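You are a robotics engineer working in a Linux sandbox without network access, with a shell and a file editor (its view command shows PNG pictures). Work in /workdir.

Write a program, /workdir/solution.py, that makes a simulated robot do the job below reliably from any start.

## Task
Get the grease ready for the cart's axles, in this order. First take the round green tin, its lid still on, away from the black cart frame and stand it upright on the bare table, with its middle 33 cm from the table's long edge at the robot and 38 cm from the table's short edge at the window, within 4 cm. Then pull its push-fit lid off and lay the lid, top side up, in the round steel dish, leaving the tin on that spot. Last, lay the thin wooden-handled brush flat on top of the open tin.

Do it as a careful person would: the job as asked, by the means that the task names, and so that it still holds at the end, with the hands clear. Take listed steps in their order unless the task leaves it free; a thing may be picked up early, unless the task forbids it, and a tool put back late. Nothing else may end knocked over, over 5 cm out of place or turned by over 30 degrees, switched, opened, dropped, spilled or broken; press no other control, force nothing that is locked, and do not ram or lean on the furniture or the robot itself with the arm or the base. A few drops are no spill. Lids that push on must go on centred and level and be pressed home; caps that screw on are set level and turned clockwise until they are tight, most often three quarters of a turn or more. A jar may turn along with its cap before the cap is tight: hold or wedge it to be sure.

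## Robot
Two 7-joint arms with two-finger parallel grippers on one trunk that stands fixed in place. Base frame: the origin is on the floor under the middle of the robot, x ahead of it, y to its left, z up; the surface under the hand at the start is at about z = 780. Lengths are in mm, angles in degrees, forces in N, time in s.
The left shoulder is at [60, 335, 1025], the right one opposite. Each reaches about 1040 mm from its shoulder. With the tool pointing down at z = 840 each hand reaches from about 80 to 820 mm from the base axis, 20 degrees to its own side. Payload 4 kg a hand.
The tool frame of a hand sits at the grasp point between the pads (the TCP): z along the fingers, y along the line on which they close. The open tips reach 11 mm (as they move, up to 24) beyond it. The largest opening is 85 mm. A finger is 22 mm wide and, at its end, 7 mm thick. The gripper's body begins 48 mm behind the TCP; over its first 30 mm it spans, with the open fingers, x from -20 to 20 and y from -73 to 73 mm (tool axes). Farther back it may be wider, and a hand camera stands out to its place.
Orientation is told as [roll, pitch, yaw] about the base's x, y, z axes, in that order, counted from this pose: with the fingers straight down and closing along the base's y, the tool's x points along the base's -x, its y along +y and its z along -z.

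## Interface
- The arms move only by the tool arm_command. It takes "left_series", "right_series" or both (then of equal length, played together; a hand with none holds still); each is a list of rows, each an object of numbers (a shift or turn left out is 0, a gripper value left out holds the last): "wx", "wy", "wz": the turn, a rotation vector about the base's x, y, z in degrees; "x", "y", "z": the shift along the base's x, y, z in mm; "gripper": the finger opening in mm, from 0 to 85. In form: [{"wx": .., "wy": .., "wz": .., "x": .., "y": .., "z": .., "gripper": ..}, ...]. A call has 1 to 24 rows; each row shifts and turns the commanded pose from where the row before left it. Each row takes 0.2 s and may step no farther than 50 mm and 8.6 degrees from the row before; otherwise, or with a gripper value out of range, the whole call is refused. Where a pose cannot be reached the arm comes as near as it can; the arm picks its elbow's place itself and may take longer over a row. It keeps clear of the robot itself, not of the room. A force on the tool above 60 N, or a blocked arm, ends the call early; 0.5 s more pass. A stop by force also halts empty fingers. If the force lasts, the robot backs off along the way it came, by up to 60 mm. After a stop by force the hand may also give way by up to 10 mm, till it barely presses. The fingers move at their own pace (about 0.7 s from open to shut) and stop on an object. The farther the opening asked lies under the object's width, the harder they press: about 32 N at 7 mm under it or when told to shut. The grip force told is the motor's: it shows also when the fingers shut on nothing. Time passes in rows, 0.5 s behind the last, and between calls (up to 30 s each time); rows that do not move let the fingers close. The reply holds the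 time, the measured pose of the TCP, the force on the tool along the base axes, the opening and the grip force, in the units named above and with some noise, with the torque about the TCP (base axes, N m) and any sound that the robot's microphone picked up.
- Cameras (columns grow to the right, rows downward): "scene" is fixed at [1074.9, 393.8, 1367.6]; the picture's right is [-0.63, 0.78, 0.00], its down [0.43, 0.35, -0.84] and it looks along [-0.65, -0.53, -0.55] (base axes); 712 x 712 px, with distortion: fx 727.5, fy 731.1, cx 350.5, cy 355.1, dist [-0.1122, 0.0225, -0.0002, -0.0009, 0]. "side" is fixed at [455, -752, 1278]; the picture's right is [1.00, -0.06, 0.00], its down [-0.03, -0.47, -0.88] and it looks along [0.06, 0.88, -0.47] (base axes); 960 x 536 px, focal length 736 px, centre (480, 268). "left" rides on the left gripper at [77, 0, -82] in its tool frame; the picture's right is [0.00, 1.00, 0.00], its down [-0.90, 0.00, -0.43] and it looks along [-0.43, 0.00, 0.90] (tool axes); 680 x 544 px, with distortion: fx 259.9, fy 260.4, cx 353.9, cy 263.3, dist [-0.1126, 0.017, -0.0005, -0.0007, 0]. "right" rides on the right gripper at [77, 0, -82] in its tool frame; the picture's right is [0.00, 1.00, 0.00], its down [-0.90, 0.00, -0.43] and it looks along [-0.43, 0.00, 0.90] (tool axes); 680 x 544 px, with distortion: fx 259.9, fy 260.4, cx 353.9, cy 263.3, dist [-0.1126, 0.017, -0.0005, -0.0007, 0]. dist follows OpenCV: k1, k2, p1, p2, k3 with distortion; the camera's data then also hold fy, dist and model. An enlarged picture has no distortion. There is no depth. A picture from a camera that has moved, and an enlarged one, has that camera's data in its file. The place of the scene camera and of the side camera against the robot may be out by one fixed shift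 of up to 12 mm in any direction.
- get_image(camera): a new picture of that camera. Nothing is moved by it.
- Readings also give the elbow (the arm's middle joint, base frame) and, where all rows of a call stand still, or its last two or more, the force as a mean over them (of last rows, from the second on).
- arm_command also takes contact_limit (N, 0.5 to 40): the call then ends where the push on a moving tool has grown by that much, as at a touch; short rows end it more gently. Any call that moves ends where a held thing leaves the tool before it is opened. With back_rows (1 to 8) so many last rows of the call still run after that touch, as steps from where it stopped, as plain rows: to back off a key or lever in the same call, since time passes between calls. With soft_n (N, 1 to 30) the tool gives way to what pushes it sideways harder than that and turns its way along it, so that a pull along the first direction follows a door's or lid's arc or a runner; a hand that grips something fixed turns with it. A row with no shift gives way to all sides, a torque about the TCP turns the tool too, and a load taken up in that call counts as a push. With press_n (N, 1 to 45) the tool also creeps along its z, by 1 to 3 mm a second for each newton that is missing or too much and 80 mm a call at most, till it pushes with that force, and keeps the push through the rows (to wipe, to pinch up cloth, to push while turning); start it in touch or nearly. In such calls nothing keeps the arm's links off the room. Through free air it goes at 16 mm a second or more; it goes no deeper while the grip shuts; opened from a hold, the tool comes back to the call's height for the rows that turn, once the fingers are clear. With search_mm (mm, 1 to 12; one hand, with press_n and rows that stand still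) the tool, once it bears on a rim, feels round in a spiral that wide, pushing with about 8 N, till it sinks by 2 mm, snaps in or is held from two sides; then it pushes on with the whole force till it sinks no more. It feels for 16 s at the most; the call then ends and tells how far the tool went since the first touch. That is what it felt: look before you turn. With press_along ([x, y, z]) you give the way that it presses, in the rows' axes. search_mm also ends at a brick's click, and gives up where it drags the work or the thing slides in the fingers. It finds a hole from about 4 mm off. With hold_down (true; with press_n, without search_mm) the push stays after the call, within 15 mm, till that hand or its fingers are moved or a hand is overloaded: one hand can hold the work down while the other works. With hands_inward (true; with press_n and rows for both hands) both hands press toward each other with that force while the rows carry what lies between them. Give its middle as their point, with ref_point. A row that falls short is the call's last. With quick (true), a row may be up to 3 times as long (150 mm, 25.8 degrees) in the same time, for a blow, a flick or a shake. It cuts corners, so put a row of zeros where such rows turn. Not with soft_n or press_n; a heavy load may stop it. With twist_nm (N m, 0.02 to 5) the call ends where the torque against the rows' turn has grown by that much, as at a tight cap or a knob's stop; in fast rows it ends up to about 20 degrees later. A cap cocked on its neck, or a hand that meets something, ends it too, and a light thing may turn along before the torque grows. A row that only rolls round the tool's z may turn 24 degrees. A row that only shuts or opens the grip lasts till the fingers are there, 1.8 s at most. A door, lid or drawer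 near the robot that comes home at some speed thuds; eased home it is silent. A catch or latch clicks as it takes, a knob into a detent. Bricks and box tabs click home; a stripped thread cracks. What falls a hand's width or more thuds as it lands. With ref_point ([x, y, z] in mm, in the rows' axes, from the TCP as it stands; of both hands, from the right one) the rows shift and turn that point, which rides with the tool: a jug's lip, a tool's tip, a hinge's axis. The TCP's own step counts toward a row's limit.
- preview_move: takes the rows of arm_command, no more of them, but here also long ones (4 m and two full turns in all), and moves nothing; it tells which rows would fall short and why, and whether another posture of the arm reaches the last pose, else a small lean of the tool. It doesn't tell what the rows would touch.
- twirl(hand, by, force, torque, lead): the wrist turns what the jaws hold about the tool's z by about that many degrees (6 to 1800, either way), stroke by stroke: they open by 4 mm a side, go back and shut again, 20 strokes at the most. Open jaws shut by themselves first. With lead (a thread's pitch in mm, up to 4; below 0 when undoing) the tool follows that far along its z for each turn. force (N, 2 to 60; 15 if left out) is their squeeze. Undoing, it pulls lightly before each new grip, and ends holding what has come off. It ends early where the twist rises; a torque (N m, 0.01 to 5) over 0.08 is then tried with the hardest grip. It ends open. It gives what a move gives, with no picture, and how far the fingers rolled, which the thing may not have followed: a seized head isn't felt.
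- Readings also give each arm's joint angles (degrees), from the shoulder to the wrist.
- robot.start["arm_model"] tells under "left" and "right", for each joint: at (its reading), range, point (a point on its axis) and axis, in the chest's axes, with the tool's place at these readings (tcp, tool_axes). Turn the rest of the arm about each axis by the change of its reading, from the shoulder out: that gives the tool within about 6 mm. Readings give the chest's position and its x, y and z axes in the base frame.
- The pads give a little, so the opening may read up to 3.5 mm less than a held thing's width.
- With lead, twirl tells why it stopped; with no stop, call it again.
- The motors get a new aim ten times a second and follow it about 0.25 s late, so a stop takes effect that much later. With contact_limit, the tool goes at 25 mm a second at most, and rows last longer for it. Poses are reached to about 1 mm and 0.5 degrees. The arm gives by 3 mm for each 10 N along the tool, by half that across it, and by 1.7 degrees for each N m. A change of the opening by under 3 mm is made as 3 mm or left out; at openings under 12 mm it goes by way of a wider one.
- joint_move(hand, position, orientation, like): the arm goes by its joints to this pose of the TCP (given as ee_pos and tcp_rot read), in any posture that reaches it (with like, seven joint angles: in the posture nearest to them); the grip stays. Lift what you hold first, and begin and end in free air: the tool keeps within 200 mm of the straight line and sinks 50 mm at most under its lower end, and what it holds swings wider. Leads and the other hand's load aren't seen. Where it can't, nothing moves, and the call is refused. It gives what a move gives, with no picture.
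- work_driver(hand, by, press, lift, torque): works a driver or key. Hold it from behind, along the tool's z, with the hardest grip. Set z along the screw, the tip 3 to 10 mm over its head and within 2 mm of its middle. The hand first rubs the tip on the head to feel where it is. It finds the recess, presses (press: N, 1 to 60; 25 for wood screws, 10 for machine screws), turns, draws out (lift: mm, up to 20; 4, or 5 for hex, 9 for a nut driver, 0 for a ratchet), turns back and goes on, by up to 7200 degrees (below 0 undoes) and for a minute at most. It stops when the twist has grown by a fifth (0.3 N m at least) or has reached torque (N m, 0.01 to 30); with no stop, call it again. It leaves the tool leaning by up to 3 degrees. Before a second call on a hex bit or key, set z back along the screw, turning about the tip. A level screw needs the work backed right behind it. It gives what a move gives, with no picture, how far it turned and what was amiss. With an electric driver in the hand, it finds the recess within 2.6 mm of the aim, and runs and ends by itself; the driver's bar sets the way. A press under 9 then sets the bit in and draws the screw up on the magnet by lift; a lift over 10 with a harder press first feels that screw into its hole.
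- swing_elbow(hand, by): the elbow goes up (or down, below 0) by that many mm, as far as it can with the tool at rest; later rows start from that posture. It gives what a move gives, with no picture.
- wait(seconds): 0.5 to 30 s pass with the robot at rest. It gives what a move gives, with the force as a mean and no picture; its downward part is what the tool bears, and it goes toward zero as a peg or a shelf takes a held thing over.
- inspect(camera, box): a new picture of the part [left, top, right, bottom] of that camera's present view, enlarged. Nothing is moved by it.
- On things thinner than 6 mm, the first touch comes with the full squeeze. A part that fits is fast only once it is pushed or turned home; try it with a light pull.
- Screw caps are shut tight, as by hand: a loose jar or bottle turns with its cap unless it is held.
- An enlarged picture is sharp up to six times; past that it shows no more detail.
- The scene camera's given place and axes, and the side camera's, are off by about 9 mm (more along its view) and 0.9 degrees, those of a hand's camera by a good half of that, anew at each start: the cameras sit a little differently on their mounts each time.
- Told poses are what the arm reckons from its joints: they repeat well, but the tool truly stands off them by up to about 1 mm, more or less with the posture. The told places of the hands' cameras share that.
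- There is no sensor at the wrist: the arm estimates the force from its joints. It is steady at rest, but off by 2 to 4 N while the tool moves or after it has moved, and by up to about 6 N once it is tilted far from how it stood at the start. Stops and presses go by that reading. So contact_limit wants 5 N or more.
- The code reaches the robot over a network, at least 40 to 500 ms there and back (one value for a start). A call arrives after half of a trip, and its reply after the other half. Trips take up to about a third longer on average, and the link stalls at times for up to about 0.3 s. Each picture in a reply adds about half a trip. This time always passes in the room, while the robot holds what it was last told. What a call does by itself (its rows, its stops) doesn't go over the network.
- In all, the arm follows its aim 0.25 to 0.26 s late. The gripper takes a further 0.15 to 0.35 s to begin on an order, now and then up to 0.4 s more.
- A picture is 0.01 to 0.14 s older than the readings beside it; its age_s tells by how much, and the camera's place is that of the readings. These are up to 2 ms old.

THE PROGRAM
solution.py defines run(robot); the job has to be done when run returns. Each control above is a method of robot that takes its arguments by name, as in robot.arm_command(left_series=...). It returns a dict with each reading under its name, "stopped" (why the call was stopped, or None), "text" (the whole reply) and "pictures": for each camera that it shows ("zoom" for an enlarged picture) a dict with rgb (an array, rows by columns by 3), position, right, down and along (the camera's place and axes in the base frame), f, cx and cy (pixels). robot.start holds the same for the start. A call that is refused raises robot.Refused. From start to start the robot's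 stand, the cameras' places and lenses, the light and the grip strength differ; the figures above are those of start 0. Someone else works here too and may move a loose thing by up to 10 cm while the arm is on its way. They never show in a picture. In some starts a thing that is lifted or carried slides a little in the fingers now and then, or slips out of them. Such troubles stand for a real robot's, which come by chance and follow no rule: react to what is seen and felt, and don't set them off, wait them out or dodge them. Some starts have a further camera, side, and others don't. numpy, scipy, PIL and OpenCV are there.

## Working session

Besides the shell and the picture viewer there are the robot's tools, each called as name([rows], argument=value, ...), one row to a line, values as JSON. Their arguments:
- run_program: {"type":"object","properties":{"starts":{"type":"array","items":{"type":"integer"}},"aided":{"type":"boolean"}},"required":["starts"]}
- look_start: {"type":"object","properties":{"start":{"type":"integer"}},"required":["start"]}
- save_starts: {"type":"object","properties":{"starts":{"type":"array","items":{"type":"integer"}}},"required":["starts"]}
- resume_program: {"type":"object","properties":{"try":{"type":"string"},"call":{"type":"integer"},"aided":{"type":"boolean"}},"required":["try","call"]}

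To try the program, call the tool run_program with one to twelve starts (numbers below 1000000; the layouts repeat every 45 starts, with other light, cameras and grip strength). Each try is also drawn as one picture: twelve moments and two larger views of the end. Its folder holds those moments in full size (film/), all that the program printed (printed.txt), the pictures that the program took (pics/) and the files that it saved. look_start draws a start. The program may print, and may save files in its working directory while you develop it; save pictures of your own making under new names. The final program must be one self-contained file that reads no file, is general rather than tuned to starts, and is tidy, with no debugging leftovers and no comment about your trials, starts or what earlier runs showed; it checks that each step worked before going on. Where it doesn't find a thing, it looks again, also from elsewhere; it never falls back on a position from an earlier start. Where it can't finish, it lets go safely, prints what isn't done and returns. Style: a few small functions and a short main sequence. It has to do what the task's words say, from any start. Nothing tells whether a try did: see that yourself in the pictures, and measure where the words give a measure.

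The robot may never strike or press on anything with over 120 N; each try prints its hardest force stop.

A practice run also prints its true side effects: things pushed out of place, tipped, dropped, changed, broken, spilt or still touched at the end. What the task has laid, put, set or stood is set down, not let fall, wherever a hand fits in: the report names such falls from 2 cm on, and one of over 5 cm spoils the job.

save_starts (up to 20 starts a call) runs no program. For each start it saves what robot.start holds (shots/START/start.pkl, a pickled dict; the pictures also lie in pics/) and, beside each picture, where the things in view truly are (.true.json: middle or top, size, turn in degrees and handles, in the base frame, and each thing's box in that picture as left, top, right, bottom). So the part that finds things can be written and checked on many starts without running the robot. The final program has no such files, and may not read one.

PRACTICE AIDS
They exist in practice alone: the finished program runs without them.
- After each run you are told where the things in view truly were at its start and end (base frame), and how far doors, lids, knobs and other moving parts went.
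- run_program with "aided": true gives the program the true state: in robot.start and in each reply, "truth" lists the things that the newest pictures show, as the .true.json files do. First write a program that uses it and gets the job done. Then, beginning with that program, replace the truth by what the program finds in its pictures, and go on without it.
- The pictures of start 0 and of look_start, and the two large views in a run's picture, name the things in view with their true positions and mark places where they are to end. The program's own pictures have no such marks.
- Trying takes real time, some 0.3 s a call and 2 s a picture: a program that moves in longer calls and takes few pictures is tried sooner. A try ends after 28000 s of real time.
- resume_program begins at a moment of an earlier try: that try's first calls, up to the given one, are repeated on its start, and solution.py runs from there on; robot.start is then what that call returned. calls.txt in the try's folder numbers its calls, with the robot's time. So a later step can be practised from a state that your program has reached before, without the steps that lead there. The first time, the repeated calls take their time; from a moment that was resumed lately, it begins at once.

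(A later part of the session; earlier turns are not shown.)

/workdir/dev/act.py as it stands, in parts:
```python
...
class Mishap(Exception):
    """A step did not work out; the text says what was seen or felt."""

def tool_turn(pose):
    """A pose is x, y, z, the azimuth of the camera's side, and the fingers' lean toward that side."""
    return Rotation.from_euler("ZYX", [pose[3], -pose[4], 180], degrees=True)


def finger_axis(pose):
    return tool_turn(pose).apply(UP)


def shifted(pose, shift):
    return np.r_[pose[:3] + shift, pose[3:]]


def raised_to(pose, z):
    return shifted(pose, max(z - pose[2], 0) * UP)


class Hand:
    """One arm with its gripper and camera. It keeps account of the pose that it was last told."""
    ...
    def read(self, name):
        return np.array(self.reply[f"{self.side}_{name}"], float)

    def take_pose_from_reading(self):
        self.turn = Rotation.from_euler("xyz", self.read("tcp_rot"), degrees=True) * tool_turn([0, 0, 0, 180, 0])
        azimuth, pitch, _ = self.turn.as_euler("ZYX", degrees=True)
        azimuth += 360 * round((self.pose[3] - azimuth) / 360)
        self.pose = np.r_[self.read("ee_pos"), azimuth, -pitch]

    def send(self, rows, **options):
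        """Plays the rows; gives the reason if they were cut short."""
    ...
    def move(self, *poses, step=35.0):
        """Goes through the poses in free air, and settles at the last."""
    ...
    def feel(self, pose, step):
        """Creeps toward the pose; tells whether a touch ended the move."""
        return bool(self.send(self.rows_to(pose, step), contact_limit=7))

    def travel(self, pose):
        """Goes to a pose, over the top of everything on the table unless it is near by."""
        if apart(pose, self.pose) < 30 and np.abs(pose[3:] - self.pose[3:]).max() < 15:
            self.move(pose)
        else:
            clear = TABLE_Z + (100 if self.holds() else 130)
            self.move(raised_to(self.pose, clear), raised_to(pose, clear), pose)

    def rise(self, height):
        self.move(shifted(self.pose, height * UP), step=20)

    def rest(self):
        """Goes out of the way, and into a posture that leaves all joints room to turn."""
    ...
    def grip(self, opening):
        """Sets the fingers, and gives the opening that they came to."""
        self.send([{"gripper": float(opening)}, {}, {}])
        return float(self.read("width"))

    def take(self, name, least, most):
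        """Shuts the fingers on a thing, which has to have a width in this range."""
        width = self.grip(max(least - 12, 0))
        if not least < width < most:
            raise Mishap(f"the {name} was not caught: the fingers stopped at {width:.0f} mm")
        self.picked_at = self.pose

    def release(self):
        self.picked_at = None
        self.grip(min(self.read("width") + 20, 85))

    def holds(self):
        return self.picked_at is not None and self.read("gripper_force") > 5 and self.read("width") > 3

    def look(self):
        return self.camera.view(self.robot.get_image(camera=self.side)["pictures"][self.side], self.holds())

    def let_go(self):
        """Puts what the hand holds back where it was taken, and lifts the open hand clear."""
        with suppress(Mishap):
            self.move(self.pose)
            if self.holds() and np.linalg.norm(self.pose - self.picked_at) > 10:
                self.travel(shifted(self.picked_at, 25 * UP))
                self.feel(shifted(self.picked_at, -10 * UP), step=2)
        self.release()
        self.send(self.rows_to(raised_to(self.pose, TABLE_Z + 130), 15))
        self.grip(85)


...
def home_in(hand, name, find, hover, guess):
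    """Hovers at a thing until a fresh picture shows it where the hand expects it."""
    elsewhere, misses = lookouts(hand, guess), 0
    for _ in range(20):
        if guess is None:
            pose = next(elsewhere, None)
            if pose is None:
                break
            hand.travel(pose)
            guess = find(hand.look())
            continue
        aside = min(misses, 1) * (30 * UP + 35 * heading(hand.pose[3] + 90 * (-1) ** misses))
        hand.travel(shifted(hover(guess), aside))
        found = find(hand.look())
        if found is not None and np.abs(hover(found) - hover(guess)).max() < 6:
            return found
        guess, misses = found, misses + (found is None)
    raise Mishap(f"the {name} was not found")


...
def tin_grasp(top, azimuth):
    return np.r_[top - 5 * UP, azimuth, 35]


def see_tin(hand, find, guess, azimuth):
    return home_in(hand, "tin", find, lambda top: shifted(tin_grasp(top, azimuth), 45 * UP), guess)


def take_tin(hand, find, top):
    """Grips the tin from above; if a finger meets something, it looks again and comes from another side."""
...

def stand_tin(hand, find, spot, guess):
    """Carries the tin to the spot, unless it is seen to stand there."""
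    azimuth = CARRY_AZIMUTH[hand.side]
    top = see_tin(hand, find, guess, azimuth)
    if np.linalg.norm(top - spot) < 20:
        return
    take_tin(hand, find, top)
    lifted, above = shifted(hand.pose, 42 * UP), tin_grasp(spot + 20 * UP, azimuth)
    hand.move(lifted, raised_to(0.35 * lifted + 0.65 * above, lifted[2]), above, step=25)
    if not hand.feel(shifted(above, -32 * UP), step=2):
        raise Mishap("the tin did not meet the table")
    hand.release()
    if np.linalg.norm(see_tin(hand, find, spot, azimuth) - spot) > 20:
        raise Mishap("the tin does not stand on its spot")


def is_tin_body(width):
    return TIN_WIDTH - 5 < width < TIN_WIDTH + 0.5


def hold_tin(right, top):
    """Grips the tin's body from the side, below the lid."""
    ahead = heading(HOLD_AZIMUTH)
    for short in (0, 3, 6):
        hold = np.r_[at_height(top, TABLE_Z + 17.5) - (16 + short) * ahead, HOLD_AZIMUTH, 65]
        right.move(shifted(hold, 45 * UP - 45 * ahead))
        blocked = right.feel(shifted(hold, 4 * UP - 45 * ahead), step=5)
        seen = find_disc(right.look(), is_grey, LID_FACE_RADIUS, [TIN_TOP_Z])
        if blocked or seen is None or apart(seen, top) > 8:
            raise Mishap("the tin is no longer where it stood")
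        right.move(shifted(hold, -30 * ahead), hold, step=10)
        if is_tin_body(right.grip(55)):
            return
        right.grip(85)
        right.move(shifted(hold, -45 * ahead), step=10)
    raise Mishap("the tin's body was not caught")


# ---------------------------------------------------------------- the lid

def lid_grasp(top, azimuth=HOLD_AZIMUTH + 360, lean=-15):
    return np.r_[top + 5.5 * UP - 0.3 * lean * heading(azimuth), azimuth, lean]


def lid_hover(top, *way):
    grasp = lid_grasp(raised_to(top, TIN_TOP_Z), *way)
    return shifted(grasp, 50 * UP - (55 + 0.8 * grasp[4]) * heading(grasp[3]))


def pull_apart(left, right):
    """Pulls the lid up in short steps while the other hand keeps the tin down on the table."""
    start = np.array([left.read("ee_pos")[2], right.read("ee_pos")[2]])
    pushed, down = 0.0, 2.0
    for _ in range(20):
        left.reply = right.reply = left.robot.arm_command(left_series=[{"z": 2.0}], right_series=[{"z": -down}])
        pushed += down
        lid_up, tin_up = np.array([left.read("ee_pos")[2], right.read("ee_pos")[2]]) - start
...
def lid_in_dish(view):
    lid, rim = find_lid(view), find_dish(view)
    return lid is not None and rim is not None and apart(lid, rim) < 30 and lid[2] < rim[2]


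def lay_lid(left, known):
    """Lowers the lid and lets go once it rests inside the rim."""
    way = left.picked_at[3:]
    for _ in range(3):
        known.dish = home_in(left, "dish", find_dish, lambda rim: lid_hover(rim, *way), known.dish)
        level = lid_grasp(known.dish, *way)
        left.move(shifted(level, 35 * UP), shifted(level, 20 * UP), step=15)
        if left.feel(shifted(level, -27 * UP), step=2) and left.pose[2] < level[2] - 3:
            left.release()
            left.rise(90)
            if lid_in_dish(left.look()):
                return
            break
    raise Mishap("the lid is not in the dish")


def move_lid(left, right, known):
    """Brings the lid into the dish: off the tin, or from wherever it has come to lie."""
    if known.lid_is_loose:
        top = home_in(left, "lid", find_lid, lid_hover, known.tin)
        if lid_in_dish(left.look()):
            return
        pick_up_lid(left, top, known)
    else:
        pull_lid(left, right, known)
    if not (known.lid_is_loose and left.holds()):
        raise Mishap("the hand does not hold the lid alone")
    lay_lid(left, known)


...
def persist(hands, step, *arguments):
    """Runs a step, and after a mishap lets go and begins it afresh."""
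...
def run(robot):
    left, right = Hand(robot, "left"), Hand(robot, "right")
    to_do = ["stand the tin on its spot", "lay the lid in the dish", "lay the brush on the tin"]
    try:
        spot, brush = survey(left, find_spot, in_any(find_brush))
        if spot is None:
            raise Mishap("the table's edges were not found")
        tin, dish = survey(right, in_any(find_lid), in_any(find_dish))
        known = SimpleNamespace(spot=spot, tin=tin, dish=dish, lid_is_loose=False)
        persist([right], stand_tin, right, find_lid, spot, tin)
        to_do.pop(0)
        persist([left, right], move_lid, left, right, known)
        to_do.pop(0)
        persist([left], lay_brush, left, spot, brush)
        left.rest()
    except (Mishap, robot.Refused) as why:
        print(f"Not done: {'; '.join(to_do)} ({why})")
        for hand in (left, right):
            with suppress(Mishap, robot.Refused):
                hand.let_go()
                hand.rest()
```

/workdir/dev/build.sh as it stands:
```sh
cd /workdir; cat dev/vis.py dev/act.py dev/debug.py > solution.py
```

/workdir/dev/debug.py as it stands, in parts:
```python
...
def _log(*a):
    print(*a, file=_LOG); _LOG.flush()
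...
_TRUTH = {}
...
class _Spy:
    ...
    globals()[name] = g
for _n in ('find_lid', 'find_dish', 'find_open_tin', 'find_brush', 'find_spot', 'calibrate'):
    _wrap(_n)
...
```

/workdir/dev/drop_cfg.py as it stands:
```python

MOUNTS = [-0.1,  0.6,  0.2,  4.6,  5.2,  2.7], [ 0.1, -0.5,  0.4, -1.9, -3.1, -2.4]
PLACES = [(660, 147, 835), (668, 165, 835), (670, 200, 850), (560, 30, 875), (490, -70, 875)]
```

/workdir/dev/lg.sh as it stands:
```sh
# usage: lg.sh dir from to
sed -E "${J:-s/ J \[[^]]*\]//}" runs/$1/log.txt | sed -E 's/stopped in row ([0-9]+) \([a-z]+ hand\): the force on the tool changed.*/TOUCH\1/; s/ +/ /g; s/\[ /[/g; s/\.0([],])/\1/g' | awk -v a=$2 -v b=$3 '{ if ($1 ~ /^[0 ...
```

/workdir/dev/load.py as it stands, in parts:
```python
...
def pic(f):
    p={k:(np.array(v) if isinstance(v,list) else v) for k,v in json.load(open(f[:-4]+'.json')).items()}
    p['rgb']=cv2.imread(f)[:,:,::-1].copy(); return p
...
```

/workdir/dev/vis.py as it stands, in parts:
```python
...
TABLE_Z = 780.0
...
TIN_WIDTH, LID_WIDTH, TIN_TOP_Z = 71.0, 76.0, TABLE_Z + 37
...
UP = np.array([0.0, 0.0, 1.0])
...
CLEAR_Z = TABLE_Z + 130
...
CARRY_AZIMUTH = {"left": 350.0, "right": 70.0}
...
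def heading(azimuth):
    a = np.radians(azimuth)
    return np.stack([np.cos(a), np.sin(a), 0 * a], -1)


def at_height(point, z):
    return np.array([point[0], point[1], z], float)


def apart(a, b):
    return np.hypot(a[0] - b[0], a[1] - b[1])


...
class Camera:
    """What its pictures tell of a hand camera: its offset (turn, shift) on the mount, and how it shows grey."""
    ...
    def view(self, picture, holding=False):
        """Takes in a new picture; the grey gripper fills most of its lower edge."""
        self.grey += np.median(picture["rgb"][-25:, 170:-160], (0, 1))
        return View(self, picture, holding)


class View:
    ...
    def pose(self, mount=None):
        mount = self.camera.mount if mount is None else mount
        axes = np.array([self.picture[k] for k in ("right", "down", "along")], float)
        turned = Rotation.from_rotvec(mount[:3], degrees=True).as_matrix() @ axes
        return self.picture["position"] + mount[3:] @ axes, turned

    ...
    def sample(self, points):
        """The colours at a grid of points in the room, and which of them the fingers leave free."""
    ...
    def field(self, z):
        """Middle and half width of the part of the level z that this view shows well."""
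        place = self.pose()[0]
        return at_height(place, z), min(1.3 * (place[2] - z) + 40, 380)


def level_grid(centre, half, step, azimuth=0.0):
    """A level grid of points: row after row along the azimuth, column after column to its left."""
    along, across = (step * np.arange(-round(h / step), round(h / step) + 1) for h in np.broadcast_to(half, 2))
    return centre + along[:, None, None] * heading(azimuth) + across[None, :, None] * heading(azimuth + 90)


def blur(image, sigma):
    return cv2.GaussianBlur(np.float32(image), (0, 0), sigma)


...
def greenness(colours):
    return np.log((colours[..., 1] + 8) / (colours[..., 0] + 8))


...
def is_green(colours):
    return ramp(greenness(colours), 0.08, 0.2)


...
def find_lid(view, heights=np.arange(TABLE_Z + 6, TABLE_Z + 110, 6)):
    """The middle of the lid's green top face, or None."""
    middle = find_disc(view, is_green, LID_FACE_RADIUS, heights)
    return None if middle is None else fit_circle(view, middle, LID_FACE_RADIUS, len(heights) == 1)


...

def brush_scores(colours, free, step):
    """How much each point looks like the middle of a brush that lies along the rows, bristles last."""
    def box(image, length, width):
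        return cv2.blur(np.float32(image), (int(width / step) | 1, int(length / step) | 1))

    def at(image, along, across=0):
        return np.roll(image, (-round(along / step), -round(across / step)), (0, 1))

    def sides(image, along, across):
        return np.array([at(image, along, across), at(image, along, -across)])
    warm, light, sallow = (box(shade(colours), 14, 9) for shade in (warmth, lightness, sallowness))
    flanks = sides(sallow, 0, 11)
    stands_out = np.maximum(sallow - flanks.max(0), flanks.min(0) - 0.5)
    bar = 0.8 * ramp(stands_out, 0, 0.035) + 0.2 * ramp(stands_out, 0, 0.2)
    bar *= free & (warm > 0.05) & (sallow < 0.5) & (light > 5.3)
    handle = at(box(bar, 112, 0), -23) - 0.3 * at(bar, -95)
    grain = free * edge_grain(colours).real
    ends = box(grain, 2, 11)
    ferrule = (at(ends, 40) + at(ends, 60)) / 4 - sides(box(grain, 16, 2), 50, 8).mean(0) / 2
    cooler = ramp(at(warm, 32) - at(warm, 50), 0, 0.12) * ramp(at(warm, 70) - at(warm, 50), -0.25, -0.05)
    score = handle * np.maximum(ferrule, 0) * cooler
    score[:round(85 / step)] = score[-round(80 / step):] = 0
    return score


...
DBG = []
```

```bash
cd /workdir && sed -E 's/ J \[[^]]*\]//; s/ F \[[^]]*\]//; s/brush \[[^]]*\] y[-0-9]+ t[0-9]+//; s/stopped in row ([0-9]+) \([a-z]+ hand\): the force on the tool changed.*/TOUCH\1/; s/ +/ /g' runs/018_start25/log.txt | awk '/DROP/ || /get_image/ || /find_/ || /feel/ || /heard/' | sed -E 's/get_image left //; s/tin \[657, 145, 798\] y87 t0//' | head -75 | cut -c1-130
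```

```text
0 DROP (660, 147, 835)
10 tin [657.0, 145.0, 798.0] y87 t0 tin lid [662.0, 149.0, 818.0] y86 t12 dish [440.0, -130.0, 809.0] y90 t0
 find_lid [661.6 148.3 825.1] ['0.98'] 0.3s
12 tin [657.0, 145.0, 798.0] y87 t0 tin lid [662.0, 149.0, 818.0] y86 t12 dish [440.0, -130.0, 809.0] y90 t0
 find_lid [661.6 148.7 825.3] ['0.98'] 0.3s
13 tin [657.0, 145.0, 798.0] y87 t0 tin lid [662.0, 149.0, 818.0] y86 t12 dish [440.0, -130.0, 809.0] y90 t0
 find_lid [661.7 148.7 825.4] ['0.98'] 0.3s
 find_dish None ['0.23'] 0.0s
15 t133 L 16 feel [657.6 146. 821.9] [ 0. 14.8 -141.1] w 85.1 0.2
20 tin [657.0, 145.0, 798.0] y87 t0 tin lid [586.0, 87.0, 851.0] y85 t12 dish [440.0, -130.0, 809.0] y90 t0
 find_open_tin [656.3 143.7 814. ] ['0.99'] 0.1s
0 DROP (668, 165, 835)
30 tin [657.0, 145.0, 798.0] y87 t0 tin lid [681.0, 179.0, 806.0] y102 t37 dish [440.0, -130.0, 809.0] y90 t0
 find_lid [679.9 175.5 807.4] ['0.91'] 0.3s
32 tin [657.0, 145.0, 798.0] y87 t0 tin lid [681.0, 179.0, 806.0] y102 t37 dish [440.0, -130.0, 809.0] y90 t0
 find_lid [679.5 175.9 813.8] ['0.98'] 0.3s
33 tin [657.0, 145.0, 798.0] y87 t0 tin lid [681.0, 179.0, 806.0] y102 t37 dish [440.0, -130.0, 809.0] y90 t0
 find_lid [679.4 175.8 813.8] ['0.97'] 0.3s
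 find_dish None ['0.30'] 0.0s
35 t163 L 17 feel [676.9 172.7 811. ] [ 0.1 14.9 -126.1] w 85.1 0.0
0 DROP (670, 200, 850)
48 tin [657.0, 145.0, 798.0] y87 t0 tin lid [668.0, 189.0, 805.0] y96 t35 dish [440.0, -130.0, 809.0] y90 t0
 find_lid [667.9 186.8 807.1] ['0.88'] 0.3s
50 tin [657.0, 145.0, 798.0] y87 t0 tin lid [668.0, 189.0, 805.0] y96 t35 dish [440.0, -130.0, 809.0] y90 t0
 find_lid [668.3 184.4 811.7] ['0.94'] 0.3s
51 tin [657.0, 145.0, 798.0] y87 t0 tin lid [668.0, 189.0, 805.0] y96 t35 dish [440.0, -130.0, 809.0] y90 t0
 find_lid [668.2 184.4 811.7] ['0.94'] 0.3s
 find_dish None ['0.26'] 0.0s
54 t196 L 17 feel [670.6 189.6 808.9] [ 0.1 14.7 73.8] w 84.8 0.1
0 DROP (560, 30, 875)
68 tin [657.0, 145.0, 798.0] y87 t0 tin lid [540.0, -40.0, 793.0] y92 t0 dish [440.0, -130.0, 809.0] y90 t0
 find_lid None ['0.25'] 0.2s
70 tin [657.0, 145.0, 798.0] y87 t0 tin lid [540.0, -40.0, 793.0] y92 t0 dish [440.0, -130.0, 809.0] y90 t0
 find_lid [547.8 -26.1 807.7] ['0.95'] 0.7s
72 tin [657.0, 145.0, 798.0] y87 t0 tin lid [540.0, -40.0, 793.0] y92 t0 dish [440.0, -130.0, 809.0] y90 t0
 find_lid [541.7 -39.9 797.8] ['0.98'] 0.4s
74 tin [657.0, 145.0, 798.0] y87 t0 tin lid [540.0, -40.0, 793.0] y92 t0 dish [440.0, -130.0, 809.0] y90 t0
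 find_lid [540.8 -40.6 796.9] ['0.98'] 0.4s
75 tin [657.0, 145.0, 798.0] y87 t0 tin lid [540.0, -40.0, 793.0] y92 t0 dish [440.0, -130.0, 809.0] y90 t0
 find_lid [540.4 -40.9 796.3] ['0.98'] 0.4s
 find_dish None ['0.46'] 0.1s
77 t235 L 24 feel [538.1 -43.7 800.6] [ 0.3 14.8 -138.2] w 85.8 0.9 TOUCH24
0 DROP (490, -70, 875)
90 tin [657.0, 145.0, 798.0] y87 t0 tin lid [491.0, -68.0, 820.0] y104 t51 dish [440.0, -130.0, 809.0] y90 t0
 find_lid None ['0.21'] 0.3s
92 tin [657.0, 145.0, 798.0] y87 t0 tin lid [491.0, -68.0, 820.0] y104 t51 dish [440.0, -130.0, 809.0] y90 t0
 find_lid None ['0.42'] 0.7s
94 tin [657.0, 145.0, 798.0] y87 t0 tin lid [491.0, -68.0, 820.0] y104 t51 dish [440.0, -130.0, 809.0] y90 t0
 find_lid None ['0.58'] 0.8s
96 tin [657.0, 145.0, 798.0] y87 t0 dish [440.0, -130.0, 809.0] y90 t0 tin lid [491.0, -68.0, 820.0] y104 t51
 find_lid None ['0.23'] 0.9s
98 tin [657.0, 145.0, 798.0] y87 t0 dish [440.0, -130.0, 809.0] y90 t0 tin lid [491.0, -68.0, 820.0] y104 t51
 find_lid None ['0.28'] 0.9s
100 tin [657.0, 145.0, 798.0] y87 t0 tin lid [491.0, -68.0, 820.0] y104 t51 dish [440.0, -130.0, 809.0] y90 t0
 find_lid [486.4 -72.4 795.6] ['0.81'] 0.9s
103 tin [657.0, 145.0, 798.0] y87 t0 dish [440.0, -130.0, 809.0] y90 t0 tin lid [491.0, -68.0, 820.0] y104 t51
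 find_lid [493.9 -68. 828.7] ['0.71'] 0.4s
105 tin [657.0, 145.0, 798.0] y87 t0 tin lid [491.0, -68.0, 820.0] y104 t51 dish [440.0, -130.0, 809.0] y90 t0
 find_lid [489.2 -71.9 828.1] ['0.94'] 0.4s
106 tin [657.0, 145.0, 798.0] y87 t0 tin lid [491.0, -68.0, 820.0] y104 t51 dish [440.0, -130.0, 809.0] y90 t0
 find_lid [488.8 -72.1 827.3] ['0.94'] 0.5s
 find_dish [ 439.1 -132.8 830. ] ['0.68'] 0.1s
108 t292 L 16 feel [487.6 -74.6 826.6] [ -0.2 15.1 -130.3] w 85.1 1.6
113 tin [657.0, 145.0, 798.0] y87 t0 tin lid [399.0, -179.0, 872.0] y107 t50 dish [438.0, -131.0, 809.0] y90 t0
 find_dish [ 439.6 -131.4 830. ] ['0.87'] 0.1s
115 t303 L 24 feel [ 436.3 -135. 846. ] [ -0.4 15.4 -130.5] w 73.9 31.6 TOUCH9
117 tin [657.0, 145.0, 798.0] y87 t0 tin lid [399.0, -181.0, 872.0] y108 t53 dish [438.0, -131.0, 809.0] y90 t0
 find_dish [ 438.9 -132.2 830. ] ['0.88'] 0.1s
119 t309 L 24 feel [ 436.3 -136. 848.9] [ 0.2 14.9 -130.3] w 73.6 32.4 TOUCH7
121 tin [657.0, 145.0, 798.0] y87 t0 tin lid [397.0, -181.0, 871.0] y109 t55 dish [438.0, -131.0, 809.0] y90 t0
 find_dish [ 438. -132.1 830. ] ['0.89'] 0.1s
123 t315 L 24 feel [ 435.6 -135.5 848.6] [ -0.1 15. -130.3] w 73.6 31.4 TOUCH8
126 t321 L 18 feel [486. -75.1 836.6] [ -0.2 15. -130.3] w 73.3 31.9 TOUCH14
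137 tin [657.0, 145.0, 798.0] y87 t0 tin lid [489.0, -72.0, 821.0] y109 t54 dish [438.0, -131.0, 809.0] y90 t0
 find_lid None ['0.22'] 0.3s
```

```bash
cd /workdir && python - <<'EOF'
s=open('dev/act.py').read()
old=s[s.index('def lay_lid'):s.index('def move_lid')]
new='''def lay_lid(left, known):
    """Lowers the lid and lets go once it rests inside the rim; one that hangs aslant touches sooner."""
    way = left.picked_at[3:]
    for tried in range(3):
        rim = home_in(left, "dish", find_dish, lambda rim: lid_hover(rim, *way), known.dish)
        confirmed, known.dish = tried > 0 and apart(rim, known.dish) < 10, rim
        level = lid_grasp(rim, *way)
        left.move(shifted(level, 50 * UP), shifted(level, 22 * UP), step=15)
        if left.feel(shifted(level, -27 * UP), step=2.1) and (confirmed or left.pose[2] < level[2] - 3):
            left.release()
            left.rise(level[2] + 70 - left.pose[2])
            if lid_in_dish(left.look()):
                return
            break
    raise Mishap("the lid is not in the dish")


'''
s=s.replace(old,new)
open('dev/act.py','w').write(s)
EOF
grep -n "feel.*TOUCH\|TOUCH" <(sh dev/lg.sh 017_start25 62 80 140) | head -3
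cat > dev/drop_tin.py <<'EOF'


def _drops(robot):
    left, right = Hand(robot, "left"), Hand(robot, "right")
    right.pose[3] %= 360
    left.camera.mount[:], right.camera.mount[:] = MOUNTS
    spot = np.array([657, 145, 817.]); top = np.array([522.2, -289.6, 863.2])
    right.picked_at = right.pose
    def again():
        t = see_tin(right, find_lid, top, 70)
        take_tin(right, find_lid, t)
        right.move(raised_to(right.pose, 900))
    for s in DISTS:
        _log('0 DROP', s)
        a = tin_grasp(top + 42 * UP, 70); way = (spot - top) * (1, 1, 0); way /= np.linalg.norm(way)
        right.move(raised_to(right.pose, 900), shifted(a, s * way))
        right.release(); right.let_go(); right.rest()
        persist([right], again)
def run(robot):
    try: _drops(_Spy(robot))
    except Mishap as e: print('FAILED', e)
EOF
echo "DISTS = [240, 170, 130, 100, 70]" >> dev/drop_cfg.py
cat dev/vis.py dev/act.py dev/debug.py dev/drop_cfg.py dev/drop_tin.py > solution.py
cat > dev/short.sh <<'EOF'
sed -E 's/ J \[[^]]*\]//; s/ F \[[^]]*\]//; s/\.0([],])/\1/g; s/stopped in row ([0-9]+) \([a-z]+ hand\): the force on the tool changed.*/TOUCH\1/; s/ +/ /g; s/get_image //' runs/$1/log.txt | sed -E "s/($2) \[[^]]*\] y[-0-9]+ t[0-9]+ ?//g" | awk '/DROP/ || /^[0-9]+ (left|right)/ || /find_/ || /feel/ || /heard/ || /stopped/' | cut -c1-130
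EOF
```

```text
10:69 t122 L 24 feel [440.5 -128.6 819.4] [-0.1 -15. -110.2] F [-1.9 -0.6 2.2] w 73.6 31.7 TOUCH22
```

resume_program(try="017_start25", call=23, aided=true)

```text
start 25: the program ran to its end; ended at 49 s after 1 calls; force stops 0; side effects: none; picture: runs/019_start25/film.png
truly, at the start (base frame, mm): grease tin middle [523.0, -289.0, 844.0], turned 90.0 degrees; assembly table right end top [660.0, 140.0, 780.0], turned 90.0 degrees; grease brush middle [770.0, -119.0, 792.0], turned 90.0 degrees; grease tin lid middle [523.0, -289.0, 859.0], turned 90.0 degrees; lock nut middle [563.0, -218.0, 849.0], turned 90.0 degrees; lock nut middle [383.0, -542.0, 849.0], turned 90.0 degrees; steel parts dish middle [440.0, -130.0, 809.0], turned 90.0 degrees; wheel fitting sheet middle [465.0, 135.0, 780.0], its own corners [[583.0, 1.0, 780.0], [563.0, 284.0, 780.0], [347.0, 269.0, 780.0], [367.0, -14.0, 780.0]], 100% lying open; instruction leaflet middle [616.0, -468.0, 797.0], its own corners [[681.0, -634.0, 790.0], [757.0, -361.0, 788.0], [551.0, -302.0, 806.0], [475.0, -576.0, 801.0]], 100% lying open; rear axle assembly middle [668.0, -471.0, 798.0], turned 80.0 degrees
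truly, at the end (base frame, mm): grease tin middle [479.0, -230.0, 824.0], turned 49.0 degrees; assembly table right end top [660.0, 140.0, 780.0], turned 90.0 degrees; grease brush middle [770.0, -119.0, 792.0], turned 90.0 degrees; lock nut middle [563.0, -218.0, 849.0], turned 90.0 degrees; grease tin lid middle [468.0, -221.0, 825.0], turned 49.0 degrees; steel parts dish middle [440.0, -130.0, 809.0], turned 90.0 degrees; tow handle middle [812.0, 400.0, 793.0], turned 90.0 degrees; instruction leaflet middle [616.0, -468.0, 797.0], its own corners [[681.0, -634.0, 790.0], [757.0, -361.0, 788.0], [551.0, -302.0, 806.0], [475.0, -576.0, 801.0]], 100% lying open; wheel fitting sheet middle [465.0, 135.0, 780.0], its own corners [[583.0, 1.0, 780.0], [563.0, 284.0, 780.0], [347.0, 269.0, 780.0], [367.0, -14.0, 780.0]], 100% lying open; rear axle assembly middle [668.0, -471.0, 798.0], turned 80.0 degrees; rubber mallet middle [950.0, 245.0, 809.0], turned -177.0 degrees; right rear strut middle [895.0, 34.0, 785.0], turned -122.0 degrees; lock nut middle [383.0, -542.0, 849.0], turned 90.0 degrees; left rear strut middle [874.0, 119.0, 785.0], turned 123.0 degrees
FAILED the right arm stopped in row 6 (right hand): the held thing left the tool; the commanded pose is now the measured one
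```

```bash
cd /workdir && cat runs/019_start25/log.txt | cut -c1-200; python -c "
import cv2
im=cv2.imread('runs/019_start25/film.png'); print(im.shape); cv2.imwrite('/tmp/c.png', im[-500:,100:1230])"
```

```text
0 DROP 240
1 t49 R 10  [ 560.7 -165.7  900.2] [   0.    34.8 -109.9] F [ 0.5 -0.7  0.2] J [-28  40 -44 103  -8  30  73] w 54.4 0.0 stopped in row 6 (right hand): the held thing left the tool; the commanded pose 
(1000, 1280, 3)
```

View /tmp/c.png

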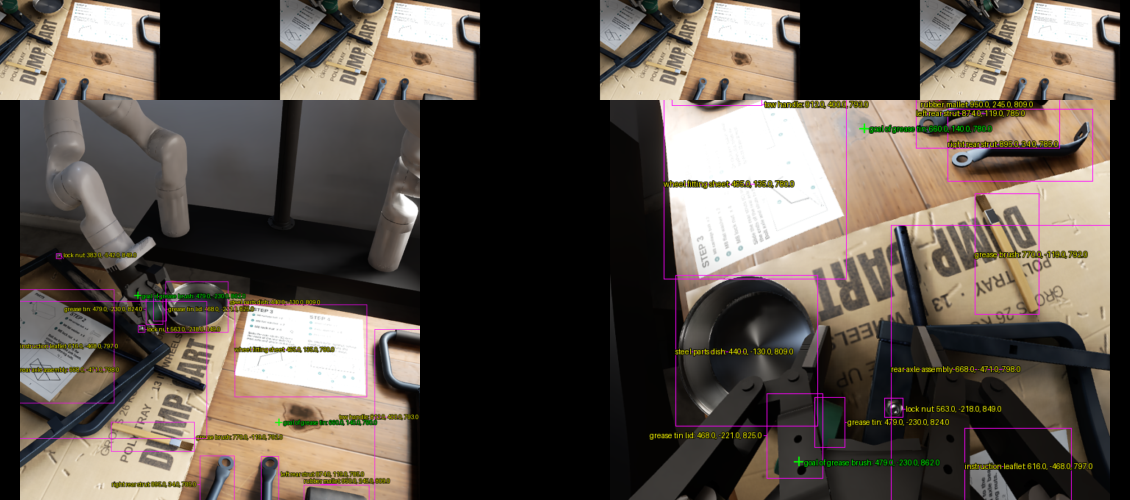

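```bash
cd /workdir && sh dev/lg.sh 017_start27 21 25 120 && python - <<'EOF'
import re
m=re.findall(r'array\((\[.*?\])\)',open('/workdir/runs/017_start27/log.txt').read())
open('/workdir/dev/drop_cfg.py','w').write(f"\nMOUNTS = {m[0]}, {m[1]}\nDISTS = [240, 170, 130, 110, 90, 70, 50]\n")
EOF
cat > dev/drop_tin.py <<'EOF'


def tip_upright(hand, middle, lid_azimuth, spot):
    azimuth = (lid_azimuth + 90 + 20) % 180 - 20
    grasp = np.r_[middle + 18 * UP, azimuth, 0]
    hand.travel(shifted(grasp, 60 * UP))
    hand.grip(65)
    hand.feel(grasp, step=5)
    hand.take("tin", 30, 45)
    over = np.r_[at_height(spot - 130 * heading(90), TABLE_Z + 90), 30, 0]
    hand.move(raised_to(hand.pose, TABLE_Z + 150), raised_to(over, TABLE_Z + 150), over, step=25)
    lid_side = heading(lid_azimuth + 30 - azimuth)
    turn = np.cross(lid_side, UP) * 7.5
    hand.send([dict(wx=turn[0], wy=turn[1])] * 6 + [{}])
    hand.send([dict(z=-2.5)] * 24, contact_limit=7)
    hand.look()
    hand.picked_at = None
    hand.grip(85)
    back = (UP - lid_side) * 7
    hand.send([dict(x=back[0], y=back[1], z=back[2])] * 8 + [dict(z=10, wx=-turn[0], wy=-turn[1])] * 6 + [{}])
    hand.take_pose_from_reading()

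def _drops(robot):
    left, right = Hand(robot, "left"), Hand(robot, "right")
    right.pose[3] %= 360
    left.camera.mount[:], right.camera.mount[:] = MOUNTS
    spot = np.array([660, 240, 817.]); top = np.array([523, -189, 863.2])
    right.picked_at = right.pose
    def truth():
        t, l = np.array(_TRUTH['grease tin']['centre']), np.array(_TRUTH['grease tin lid']['centre'])
        return t, (l - t) / np.linalg.norm(l - t)
    def again():
        right.look(); t, n = truth()
        for az, off in ((70, (0, 0)), (70, (70, 0)), (70, (0, 70)), (70, (-60, -60))):
            if n[2] < 0.9:
                right.travel(np.r_[t[0] + off[0], t[1] + off[1], 930, az, 25] - np.r_[35 * heading(70), 0, 0]); right.look(); t, n = truth()
        if abs(n[2]) < 0.5:
            tip_upright(right, t, np.degrees(np.arctan2(n[1], n[0])), spot)
            right.look(); t, n = truth()
        if n[2] < -0.5: raise ValueError('upside down')
        t = see_tin(right, find_lid, t + 19 * UP, 70)
        take_tin(right, find_lid, t)
        right.move(raised_to(right.pose, 900))
    for s in DISTS:
        _log('0 DROP', s)
        a = tin_grasp(top + 42 * UP, 70); way = (spot - top) * (1, 1, 0); way /= np.linalg.norm(way)
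        right.move(raised_to(right.pose, 900), shifted(a, s * way))
        right.release(); right.let_go(); right.rest()
        persist([right], again)
def run(robot):
    try: _drops(_Spy(robot))
    except (Mishap, ValueError) as e: print('FAILED', e)
EOF
cat dev/vis.py dev/act.py dev/debug.py dev/drop_cfg.py dev/drop_tin.py > solution.py
```

```text
21 t44 R 2 [523.1 -189.7 901.6] [-0.1 35. -109.9] F [-0.1 -0.6 0. ] w 85.2 0.0
22 t46 R 9 feel [523.2 -189.5 856.2] [-0.2 35. -109.9] F [-1.3 -0.4 3. ] w 85.2 0.0
23 t48 R 3 [523.1 -189.8 856.6] [-0.2 35. -110. ] F [-1.6 -0.6 4.2] w 74.4 41.1
24 t53 R 22 [662.1 236.6 831.4] [-0.2 35. -110. ] F [-1.1 -1.3 -2. ] w 74.4 40.8
25 t57 R 16 feel [661.9 237.4 810.6] [-0.2 35.1 -110. ] F [-1.7 -2.3 2.1] w 74.4 40.9 TOUCH15
```

resume_program(try="017_start27", call=23, aided=true)

```text
start 27: the program ran to its end; ended at 125 s after 41 calls; force stops 0; side effects: none; picture: runs/020_start27/film.png
truly, at the start (base frame, mm): grease tin middle [523.0, -189.0, 844.0], turned 90.0 degrees; assembly table right end top [660.0, 240.0, 780.0], turned 90.0 degrees; grease brush middle [770.0, -19.0, 792.0], turned 90.0 degrees; grease tin lid middle [523.0, -189.0, 859.0], turned 90.0 degrees; lock nut middle [562.0, -118.0, 849.0], turned 90.0 degrees; steel parts dish middle [440.0, -30.0, 809.0], turned 90.0 degrees; wheel fitting sheet middle [465.0, 235.0, 780.0], its own corners [[583.0, 101.0, 780.0], [563.0, 384.0, 780.0], [347.0, 369.0, 780.0], [367.0, 86.0, 780.0]], 100% lying open; lock nut middle [383.0, -442.0, 849.0], turned 90.0 degrees; instruction leaflet middle [616.0, -368.0, 797.0], its own corners [[681.0, -534.0, 790.0], [757.0, -261.0, 788.0], [551.0, -202.0, 806.0], [475.0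, -476.0, 801.0]], 100% lying open; rear axle assembly middle [668.0, -371.0, 798.0], turned 80.0 degrees
truly, at the end (base frame, mm): grease tin middle [601.0, 186.0, 799.0], turned -39.0 degrees; assembly table right end top [660.0, 240.0, 780.0], turned 90.0 degrees; grease brush middle [770.0, -19.0, 792.0], turned 90.0 degrees; lock nut middle [563.0, -118.0, 849.0], turned 90.0 degrees; grease tin lid middle [601.0, 186.0, 785.0], turned -39.0 degrees; steel parts dish middle [440.0, -30.0, 809.0], turned 90.0 degrees; tow handle middle [812.0, 500.0, 793.0], turned 90.0 degrees; wheel fitting sheet middle [465.0, 235.0, 780.0], its own corners [[583.0, 102.0, 780.0], [562.0, 385.0, 780.0], [347.0, 369.0, 780.0], [368.0, 86.0, 780.0]], 100% lying open; right rear strut middle [894.0, 134.0, 785.0], turned -122.0 degrees; rubber mallet middle [950.0, 345.0, 809.0], turned -177.0 degrees; left rear strut middle [874.0, 219.0, 785.0], turned 123.0 degrees; instruction leaflet middle [616.0, -368.0, 797.0], its own corners [[681.0, -534.0, 790.0], [757.0, -261.0, 788.0], [551.0, -202.0, 806.0], [475.0, -476.0, 801.0]], 100% lying open; rear axle assembly middle [668.0, -371.0, 798.0], turned 80.0 degrees
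FAILED upside down
```

```bash
cd /workdir && sh dev/short.sh 020_start27 'brush|dish'; ls runs/020_start27/pics/*.png; python -c "
import cv2,glob,numpy as np
fs=sorted(glob.glob('runs/020_start27/pics/*_right.png'))[-6:]
ims=[cv2.imread(f)[:420,90:590] for f in fs]
cv2.imwrite('/tmp/c.png',cv2.resize(np.vstack([np.hstack(ims[:3]),np.hstack(ims[3:])]),None,fx=0.75,fy=0.75,interpolation=cv2.INTER_AREA))"
```

```text
0 DROP 240
8 right tin [595, 45, 806] y77 t0 tin lid [595, 45, 821] y77 t0 
10 right tin [595, 45, 806] y77 t0 tin lid [595, 45, 821] y77 t0 
 find_lid [595. 45.1 823.7] ['0.96'] 0.5s
12 t69 R 9 feel [595. 45.2 820.1] [ 0.4 34.9 -109.7] w 85.2 0.6
0 DROP 170
22 right tin [552, 6, 824] y6 t87 tin lid [551, 20, 825] y6 t87
24 right tin [552, 6, 824] y6 t87 tin lid [551, 20, 825] y6 t87 
26 right tin [552, 6, 824] y6 t87 tin lid [551, 20, 825] y6 t87 
28 right tin [552, 6, 824] y6 t87 tin lid [551, 20, 825] y6 t87 
30 right tin [552, 6, 824] y6 t87 tin lid [551, 20, 825] y6 t87
33 t102 R 13 feel [551.2 5.6 842.2] [ 0.2 -0.1 -175.6] w 65.2 0.2
37 t119 R 24 feel [631.3 83. 869.2] [ -44.5 -4.1 -155. ] w 37.2 40.2
38 right tin [625, 94, 856] y62 t45 tin lid [622, 104, 866] y62 t45 
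41 right tin [601, 186, 799] y-39 t180 tin lid [601, 186, 785] y-39 t180 
runs/020_start27/pics/041_right.png
runs/020_start27/pics/043_right.png
runs/020_start27/pics/059_right.png
runs/020_start27/pics/061_right.png
runs/020_start27/pics/064_right.png
runs/020_start27/pics/066_right.png
runs/020_start27/pics/068_right.png
runs/020_start27/pics/080_right.png
runs/020_start27/pics/083_right.png
```

View /tmp/c.png

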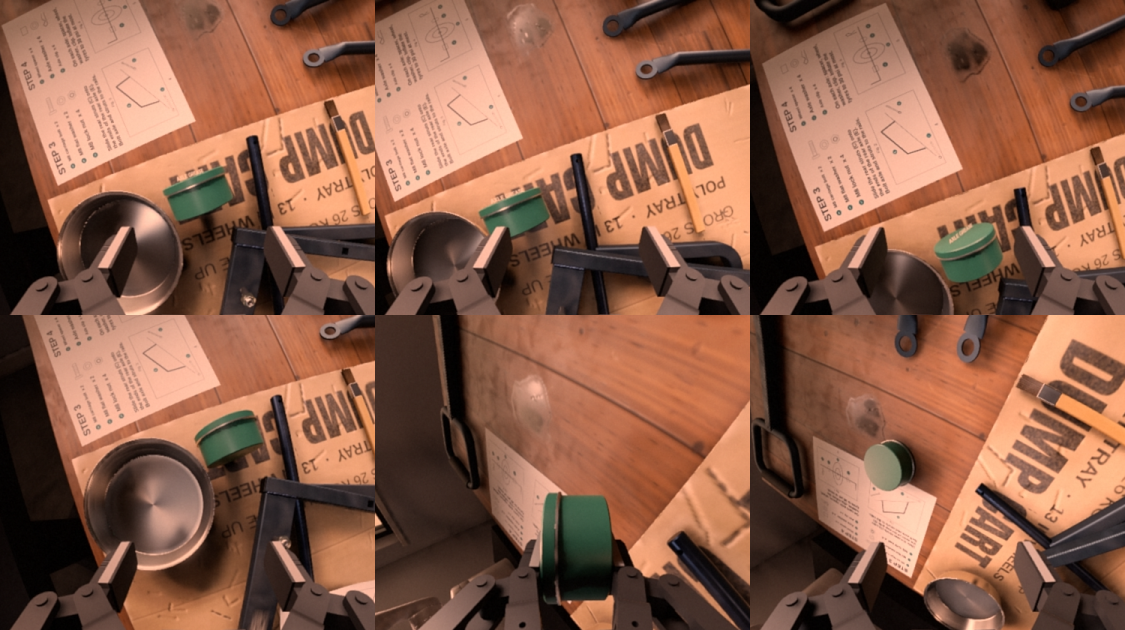

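```bash
cd /workdir && export OMP_NUM_THREADS=1 OPENBLAS_NUM_THREADS=1 && python - <<'EOF'
s=open('dev/vis.py').read()
s=s.replace('''def brush_scores(''','''def find_lying_tin(view):
    """The top of the tin on its side, with the azimuth of its lid, which a steel bead sets off; or None."""
    grid = level_grid(*view.field(TABLE_Z + 43), 1.0)
    colours, free = view.sample(grid)
    count, blobs, sizes, _ = cv2.connectedComponentsWithStats(np.uint8(blur(is_green(colours) * free, 3) > 0.5))
    if count < 2 or sizes[1:, -1].max() < 2000:
        return None
    points = grid[blobs == 1 + sizes[1:, -1].argmax()]
    x, y = np.linalg.eigh(np.cov(points[:, :2].T))[1][:, 0]
    top, azimuth = points.mean(0) + TIN_WIDTH / 2 * UP, np.degrees(np.arctan2(y, x))
    along_top = greenness(view.sample(level_grid(top, (12, 16), 1.0, azimuth))[0]).mean(1)
    DBG.append(along_top[:12].min() - along_top[12:].min())
    return np.r_[top, azimuth if along_top.argmin() > 12 else azimuth + 180]


def brush_scores(''')
open('dev/vis.py','w').write(s)

s=open('dev/act.py').read()
s=s.replace('''def tool_turn(pose):''','''class NotFound(Mishap):
    """No picture showed the thing that was looked for."""


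def tool_turn(pose):''')
s=s.replace('raise Mishap(f"the {name} was not found")','raise NotFound(f"the {name} was not found")')
s=s.replace("    return np.r_[top - 5 * UP, azimuth, 35]","    return np.r_[top[:3] - 5 * UP, azimuth, 35]")
old=s[s.index('def stand_tin'):s.index('def hold_tin')]
new='''def is_tin_body(width):
    return TIN_WIDTH - 5 < width < TIN_WIDTH + 0.5


def free_place(spot, height):
    """A flat place by the spot where the right hand can lean every way."""
    return at_height(spot - 150 * heading(40), TABLE_Z + height)


def lay_on_side(right, spot):
    """Turns the tin, which the hand holds upside down, and lays it on its side."""
    above = np.r_[free_place(spot, 62), 170, -45]
    right.move(raised_to(right.pose, CLEAR_Z), raised_to(above, CLEAR_Z), above, step=25)
    right.feel(shifted(above, -35 * UP), step=2)
    right.release()
    right.move(shifted(right.pose, -60 * finger_axis(above)), step=15)


def tip_upright(right, spot, guess):
    """Takes the lying tin by its faces, and leans it over on the table until it comes to stand on its base."""
    tin = see_tin(right, find_lying_tin, guess, CARRY_AZIMUTH["right"])
    grasp = np.r_[tin[:3] - 8 * UP, (tin[3] + 110) % 180 - 20, 0]
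    right.travel(shifted(grasp, 45 * UP))
    right.grip(62)
    right.feel(grasp, step=5)
    right.rise(4)
    right.take("tin", 30, 45)
    above = np.r_[free_place(spot, 90), 45 + (grasp[3] - tin[3] + 180) % 360 - 180, 0]
    right.move(raised_to(grasp, CLEAR_Z + 25), raised_to(above, CLEAR_Z + 25), above, step=25)
    right.send([{"wx": 5.6, "wy": -5.6}] * 6)
    right.send([{"z": -2.0}] * 24, contact_limit=7)
    right.grip(85)
    right.send([{"x": -5.0, "y": -5.0, "z": 7.0}] * 8)
    right.take_pose_from_reading()


def stand_tin(hand, find, spot, guess):
    """Carries the tin to the spot, unless it is seen to stand there."""
    azimuth = CARRY_AZIMUTH[hand.side]
    top = see_tin(hand, find, guess, azimuth)
    if np.linalg.norm(top - spot) < 20:
        return
    take_tin(hand, find, top)
    if hand.side == "right" and is_tin_body(hand.read("width")):
        lay_on_side(hand, spot)
        raise Mishap("the tin stood on its lid")
    lifted, above = shifted(hand.pose, 42 * UP), tin_grasp(spot + 20 * UP, azimuth)
    hand.move(lifted, raised_to(0.35 * lifted + 0.65 * above, lifted[2]), above, step=25)
    if not hand.feel(shifted(above, -32 * UP), step=2):
        raise Mishap("the tin did not meet the table")
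    hand.release()
    if np.linalg.norm(see_tin(hand, find, spot, azimuth) - spot) > 20:
        raise Mishap("the tin does not stand on its spot")


def fetch_tin(right, spot, guess):
    """Brings the closed tin to the spot; one that has toppled is set upright for the next attempt."""
    try:
        stand_tin(right, find_lid, spot, guess)
    except NotFound:
        tip_upright(right, spot, guess)
        raise Mishap("the tin lay on its side")


'''
s=s.replace(old,new)
s=s.replace("persist([right], stand_tin, right, find_lid, spot, tin)","persist([right], fetch_tin, right, spot, tin)")
s=s.replace("clear = TABLE_Z + (100 if self.holds() else 130)","clear = CLEAR_Z - 30 * self.holds()").replace("raised_to(self.pose, TABLE_Z + 130), 15)","raised_to(self.pose, CLEAR_Z), 15)")
open('dev/act.py','w').write(s)
s=open('dev/debug.py').read()
s=s.replace("'find_open_tin',","'find_open_tin', 'find_lying_tin',")
open('dev/debug.py','w').write(s)
EOF
cat > dev/drop_tin.py <<'EOF'


def _drops(robot):
    left, right = Hand(robot, "left"), Hand(robot, "right")
    right.pose[3] %= 360
    left.camera.mount[:], right.camera.mount[:] = MOUNTS
    spot = np.array([660, 240, 817.]); top = np.array([523, -189, 863.2])
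    right.picked_at = right.pose
    for s in DISTS:
        _log('0 DROP', s)
        a = tin_grasp(top + 42 * UP, 70); way = (spot - top) * (1, 1, 0); way /= np.linalg.norm(way)
        right.move(raised_to(right.pose, 900), shifted(a, s * way))
        right.release(); right.let_go(); right.rest()
        persist([right], fetch_tin, right, spot, top)
        print('ok', s)
        take_tin(right, find_lid, see_tin(right, find_lid, spot, 70))
def run(robot):
    try: _drops(_Spy(robot))
    except (Mishap, ValueError) as e: print('FAILED', e)
EOF
sed -i 's/DISTS = .*/DISTS = [170, 130, 110, 90, 70, 50]/' dev/drop_cfg.py
cat dev/vis.py dev/act.py dev/debug.py dev/drop_cfg.py dev/drop_tin.py > solution.py
python - <<'EOF'
import sys; sys.path.insert(0,'dev')
from load import *
exec(open('dev/drop_cfg.py').read())
np.set_printoptions(precision=1,suppress=True)
C=Camera(); C.mount[:]=MOUNTS[1]
for v in [C.view(pic(f)) for f in sorted(glob.glob('runs/020_start27/pics/*_right.png'))]:
    DBG.clear(); print(v.pose()[0], find_lying_tin(v), np.array(DBG)*100, find_lid(v), '%.2f'%DBG[-1])
EOF
```

```text
[ 568.6 -298.6 1115.7] None [] None 0.00
[596.6  55.9 984.6] [595.5  44.3 858.5  75.7] [-5.4] [595.   45.1 823.6] 0.96
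[ 568.8 -299.4 1116. ] None [] None 0.13
[ 548.8    4.6 1044.9] [551.6   4.6 858.5  92.9] [-42.1] None 0.32
[ 618.7    4.  1045.8] [557.    9.3 858.5  71.4] [-8.6] None 0.32
[ 549.    74.2 1046.3] [550.9   0.9 858.5  99.1] [-22.3] [551.5  10.  833.5] 0.63
[ 488.6  -55.6 1045.8] [553.8  13.  858.5  98.5] [-40.8] None 0.40
[733.2  61.4 929.6] [594.4 106.2 858.5 -73.6] [67.9] None 0.60
[ 745.1   35.3 1038.5] [616.1 168.3 858.5  95.7] [-6.9] None 0.53
```

resume_program(try="017_start27", call=23, aided=true)

```text
start 27: the program ran to its end; ended at 207 s after 80 calls; force stops 0; side effects: none; picture: runs/021_start27/film.png
truly, at the start (base frame, mm): grease tin middle [523.0, -189.0, 844.0], turned 90.0 degrees; assembly table right end top [660.0, 240.0, 780.0], turned 90.0 degrees; grease brush middle [770.0, -19.0, 792.0], turned 90.0 degrees; grease tin lid middle [523.0, -189.0, 859.0], turned 90.0 degrees; lock nut middle [562.0, -118.0, 849.0], turned 90.0 degrees; steel parts dish middle [440.0, -30.0, 809.0], turned 90.0 degrees; wheel fitting sheet middle [465.0, 235.0, 780.0], its own corners [[583.0, 101.0, 780.0], [563.0, 384.0, 780.0], [347.0, 369.0, 780.0], [367.0, 86.0, 780.0]], 100% lying open; lock nut middle [383.0, -442.0, 849.0], turned 90.0 degrees; instruction leaflet middle [616.0, -368.0, 797.0], its own corners [[681.0, -534.0, 790.0], [757.0, -261.0, 788.0], [551.0, -202.0, 806.0], [475.0, -476.0, 801.0]], 100% lying open; rear axle assembly middle [668.0, -371.0, 798.0], turned 80.0 degrees
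truly, at the end (base frame, mm): grease tin middle [681.0, 250.0, 798.0], turned 26.0 degrees; assembly table right end top [660.0, 240.0, 780.0], turned 90.0 degrees; grease brush middle [770.0, -19.0, 792.0], turned 90.0 degrees; grease tin lid middle [681.0, 250.0, 813.0], turned 26.0 degrees; wheel fitting sheet middle [465.0, 235.0, 780.0], its own corners [[583.0, 101.0, 780.0], [563.0, 384.0, 780.0], [347.0, 369.0, 780.0], [367.0, 86.0, 780.0]], 100% lying open; left rear strut middle [874.0, 219.0, 785.0], turned 123.0 degrees; rubber mallet middle [950.0, 345.0, 809.0], turned -177.0 degrees; tow handle middle [812.0, 500.0, 793.0], turned 90.0 degrees; right rear strut middle [894.0, 134.0, 785.0], turned -122.0 degrees; steel parts dish middle [440.0, -30.0, 809.0], turned 90.0 degrees; lock nut middle [562.0, -118.0, 849.0], turned 90.0 degrees
truly, parts that move: tie bar turns from 0 (shut) to 30 (open) degrees: 0 at the start, 0 to 0 on the way, 0 at the end
Trying again: the tin lay on its side
ok 170
FAILED the right arm stopped in row 5 (right hand): the held thing left the tool; the commanded pose is now the measured one
```

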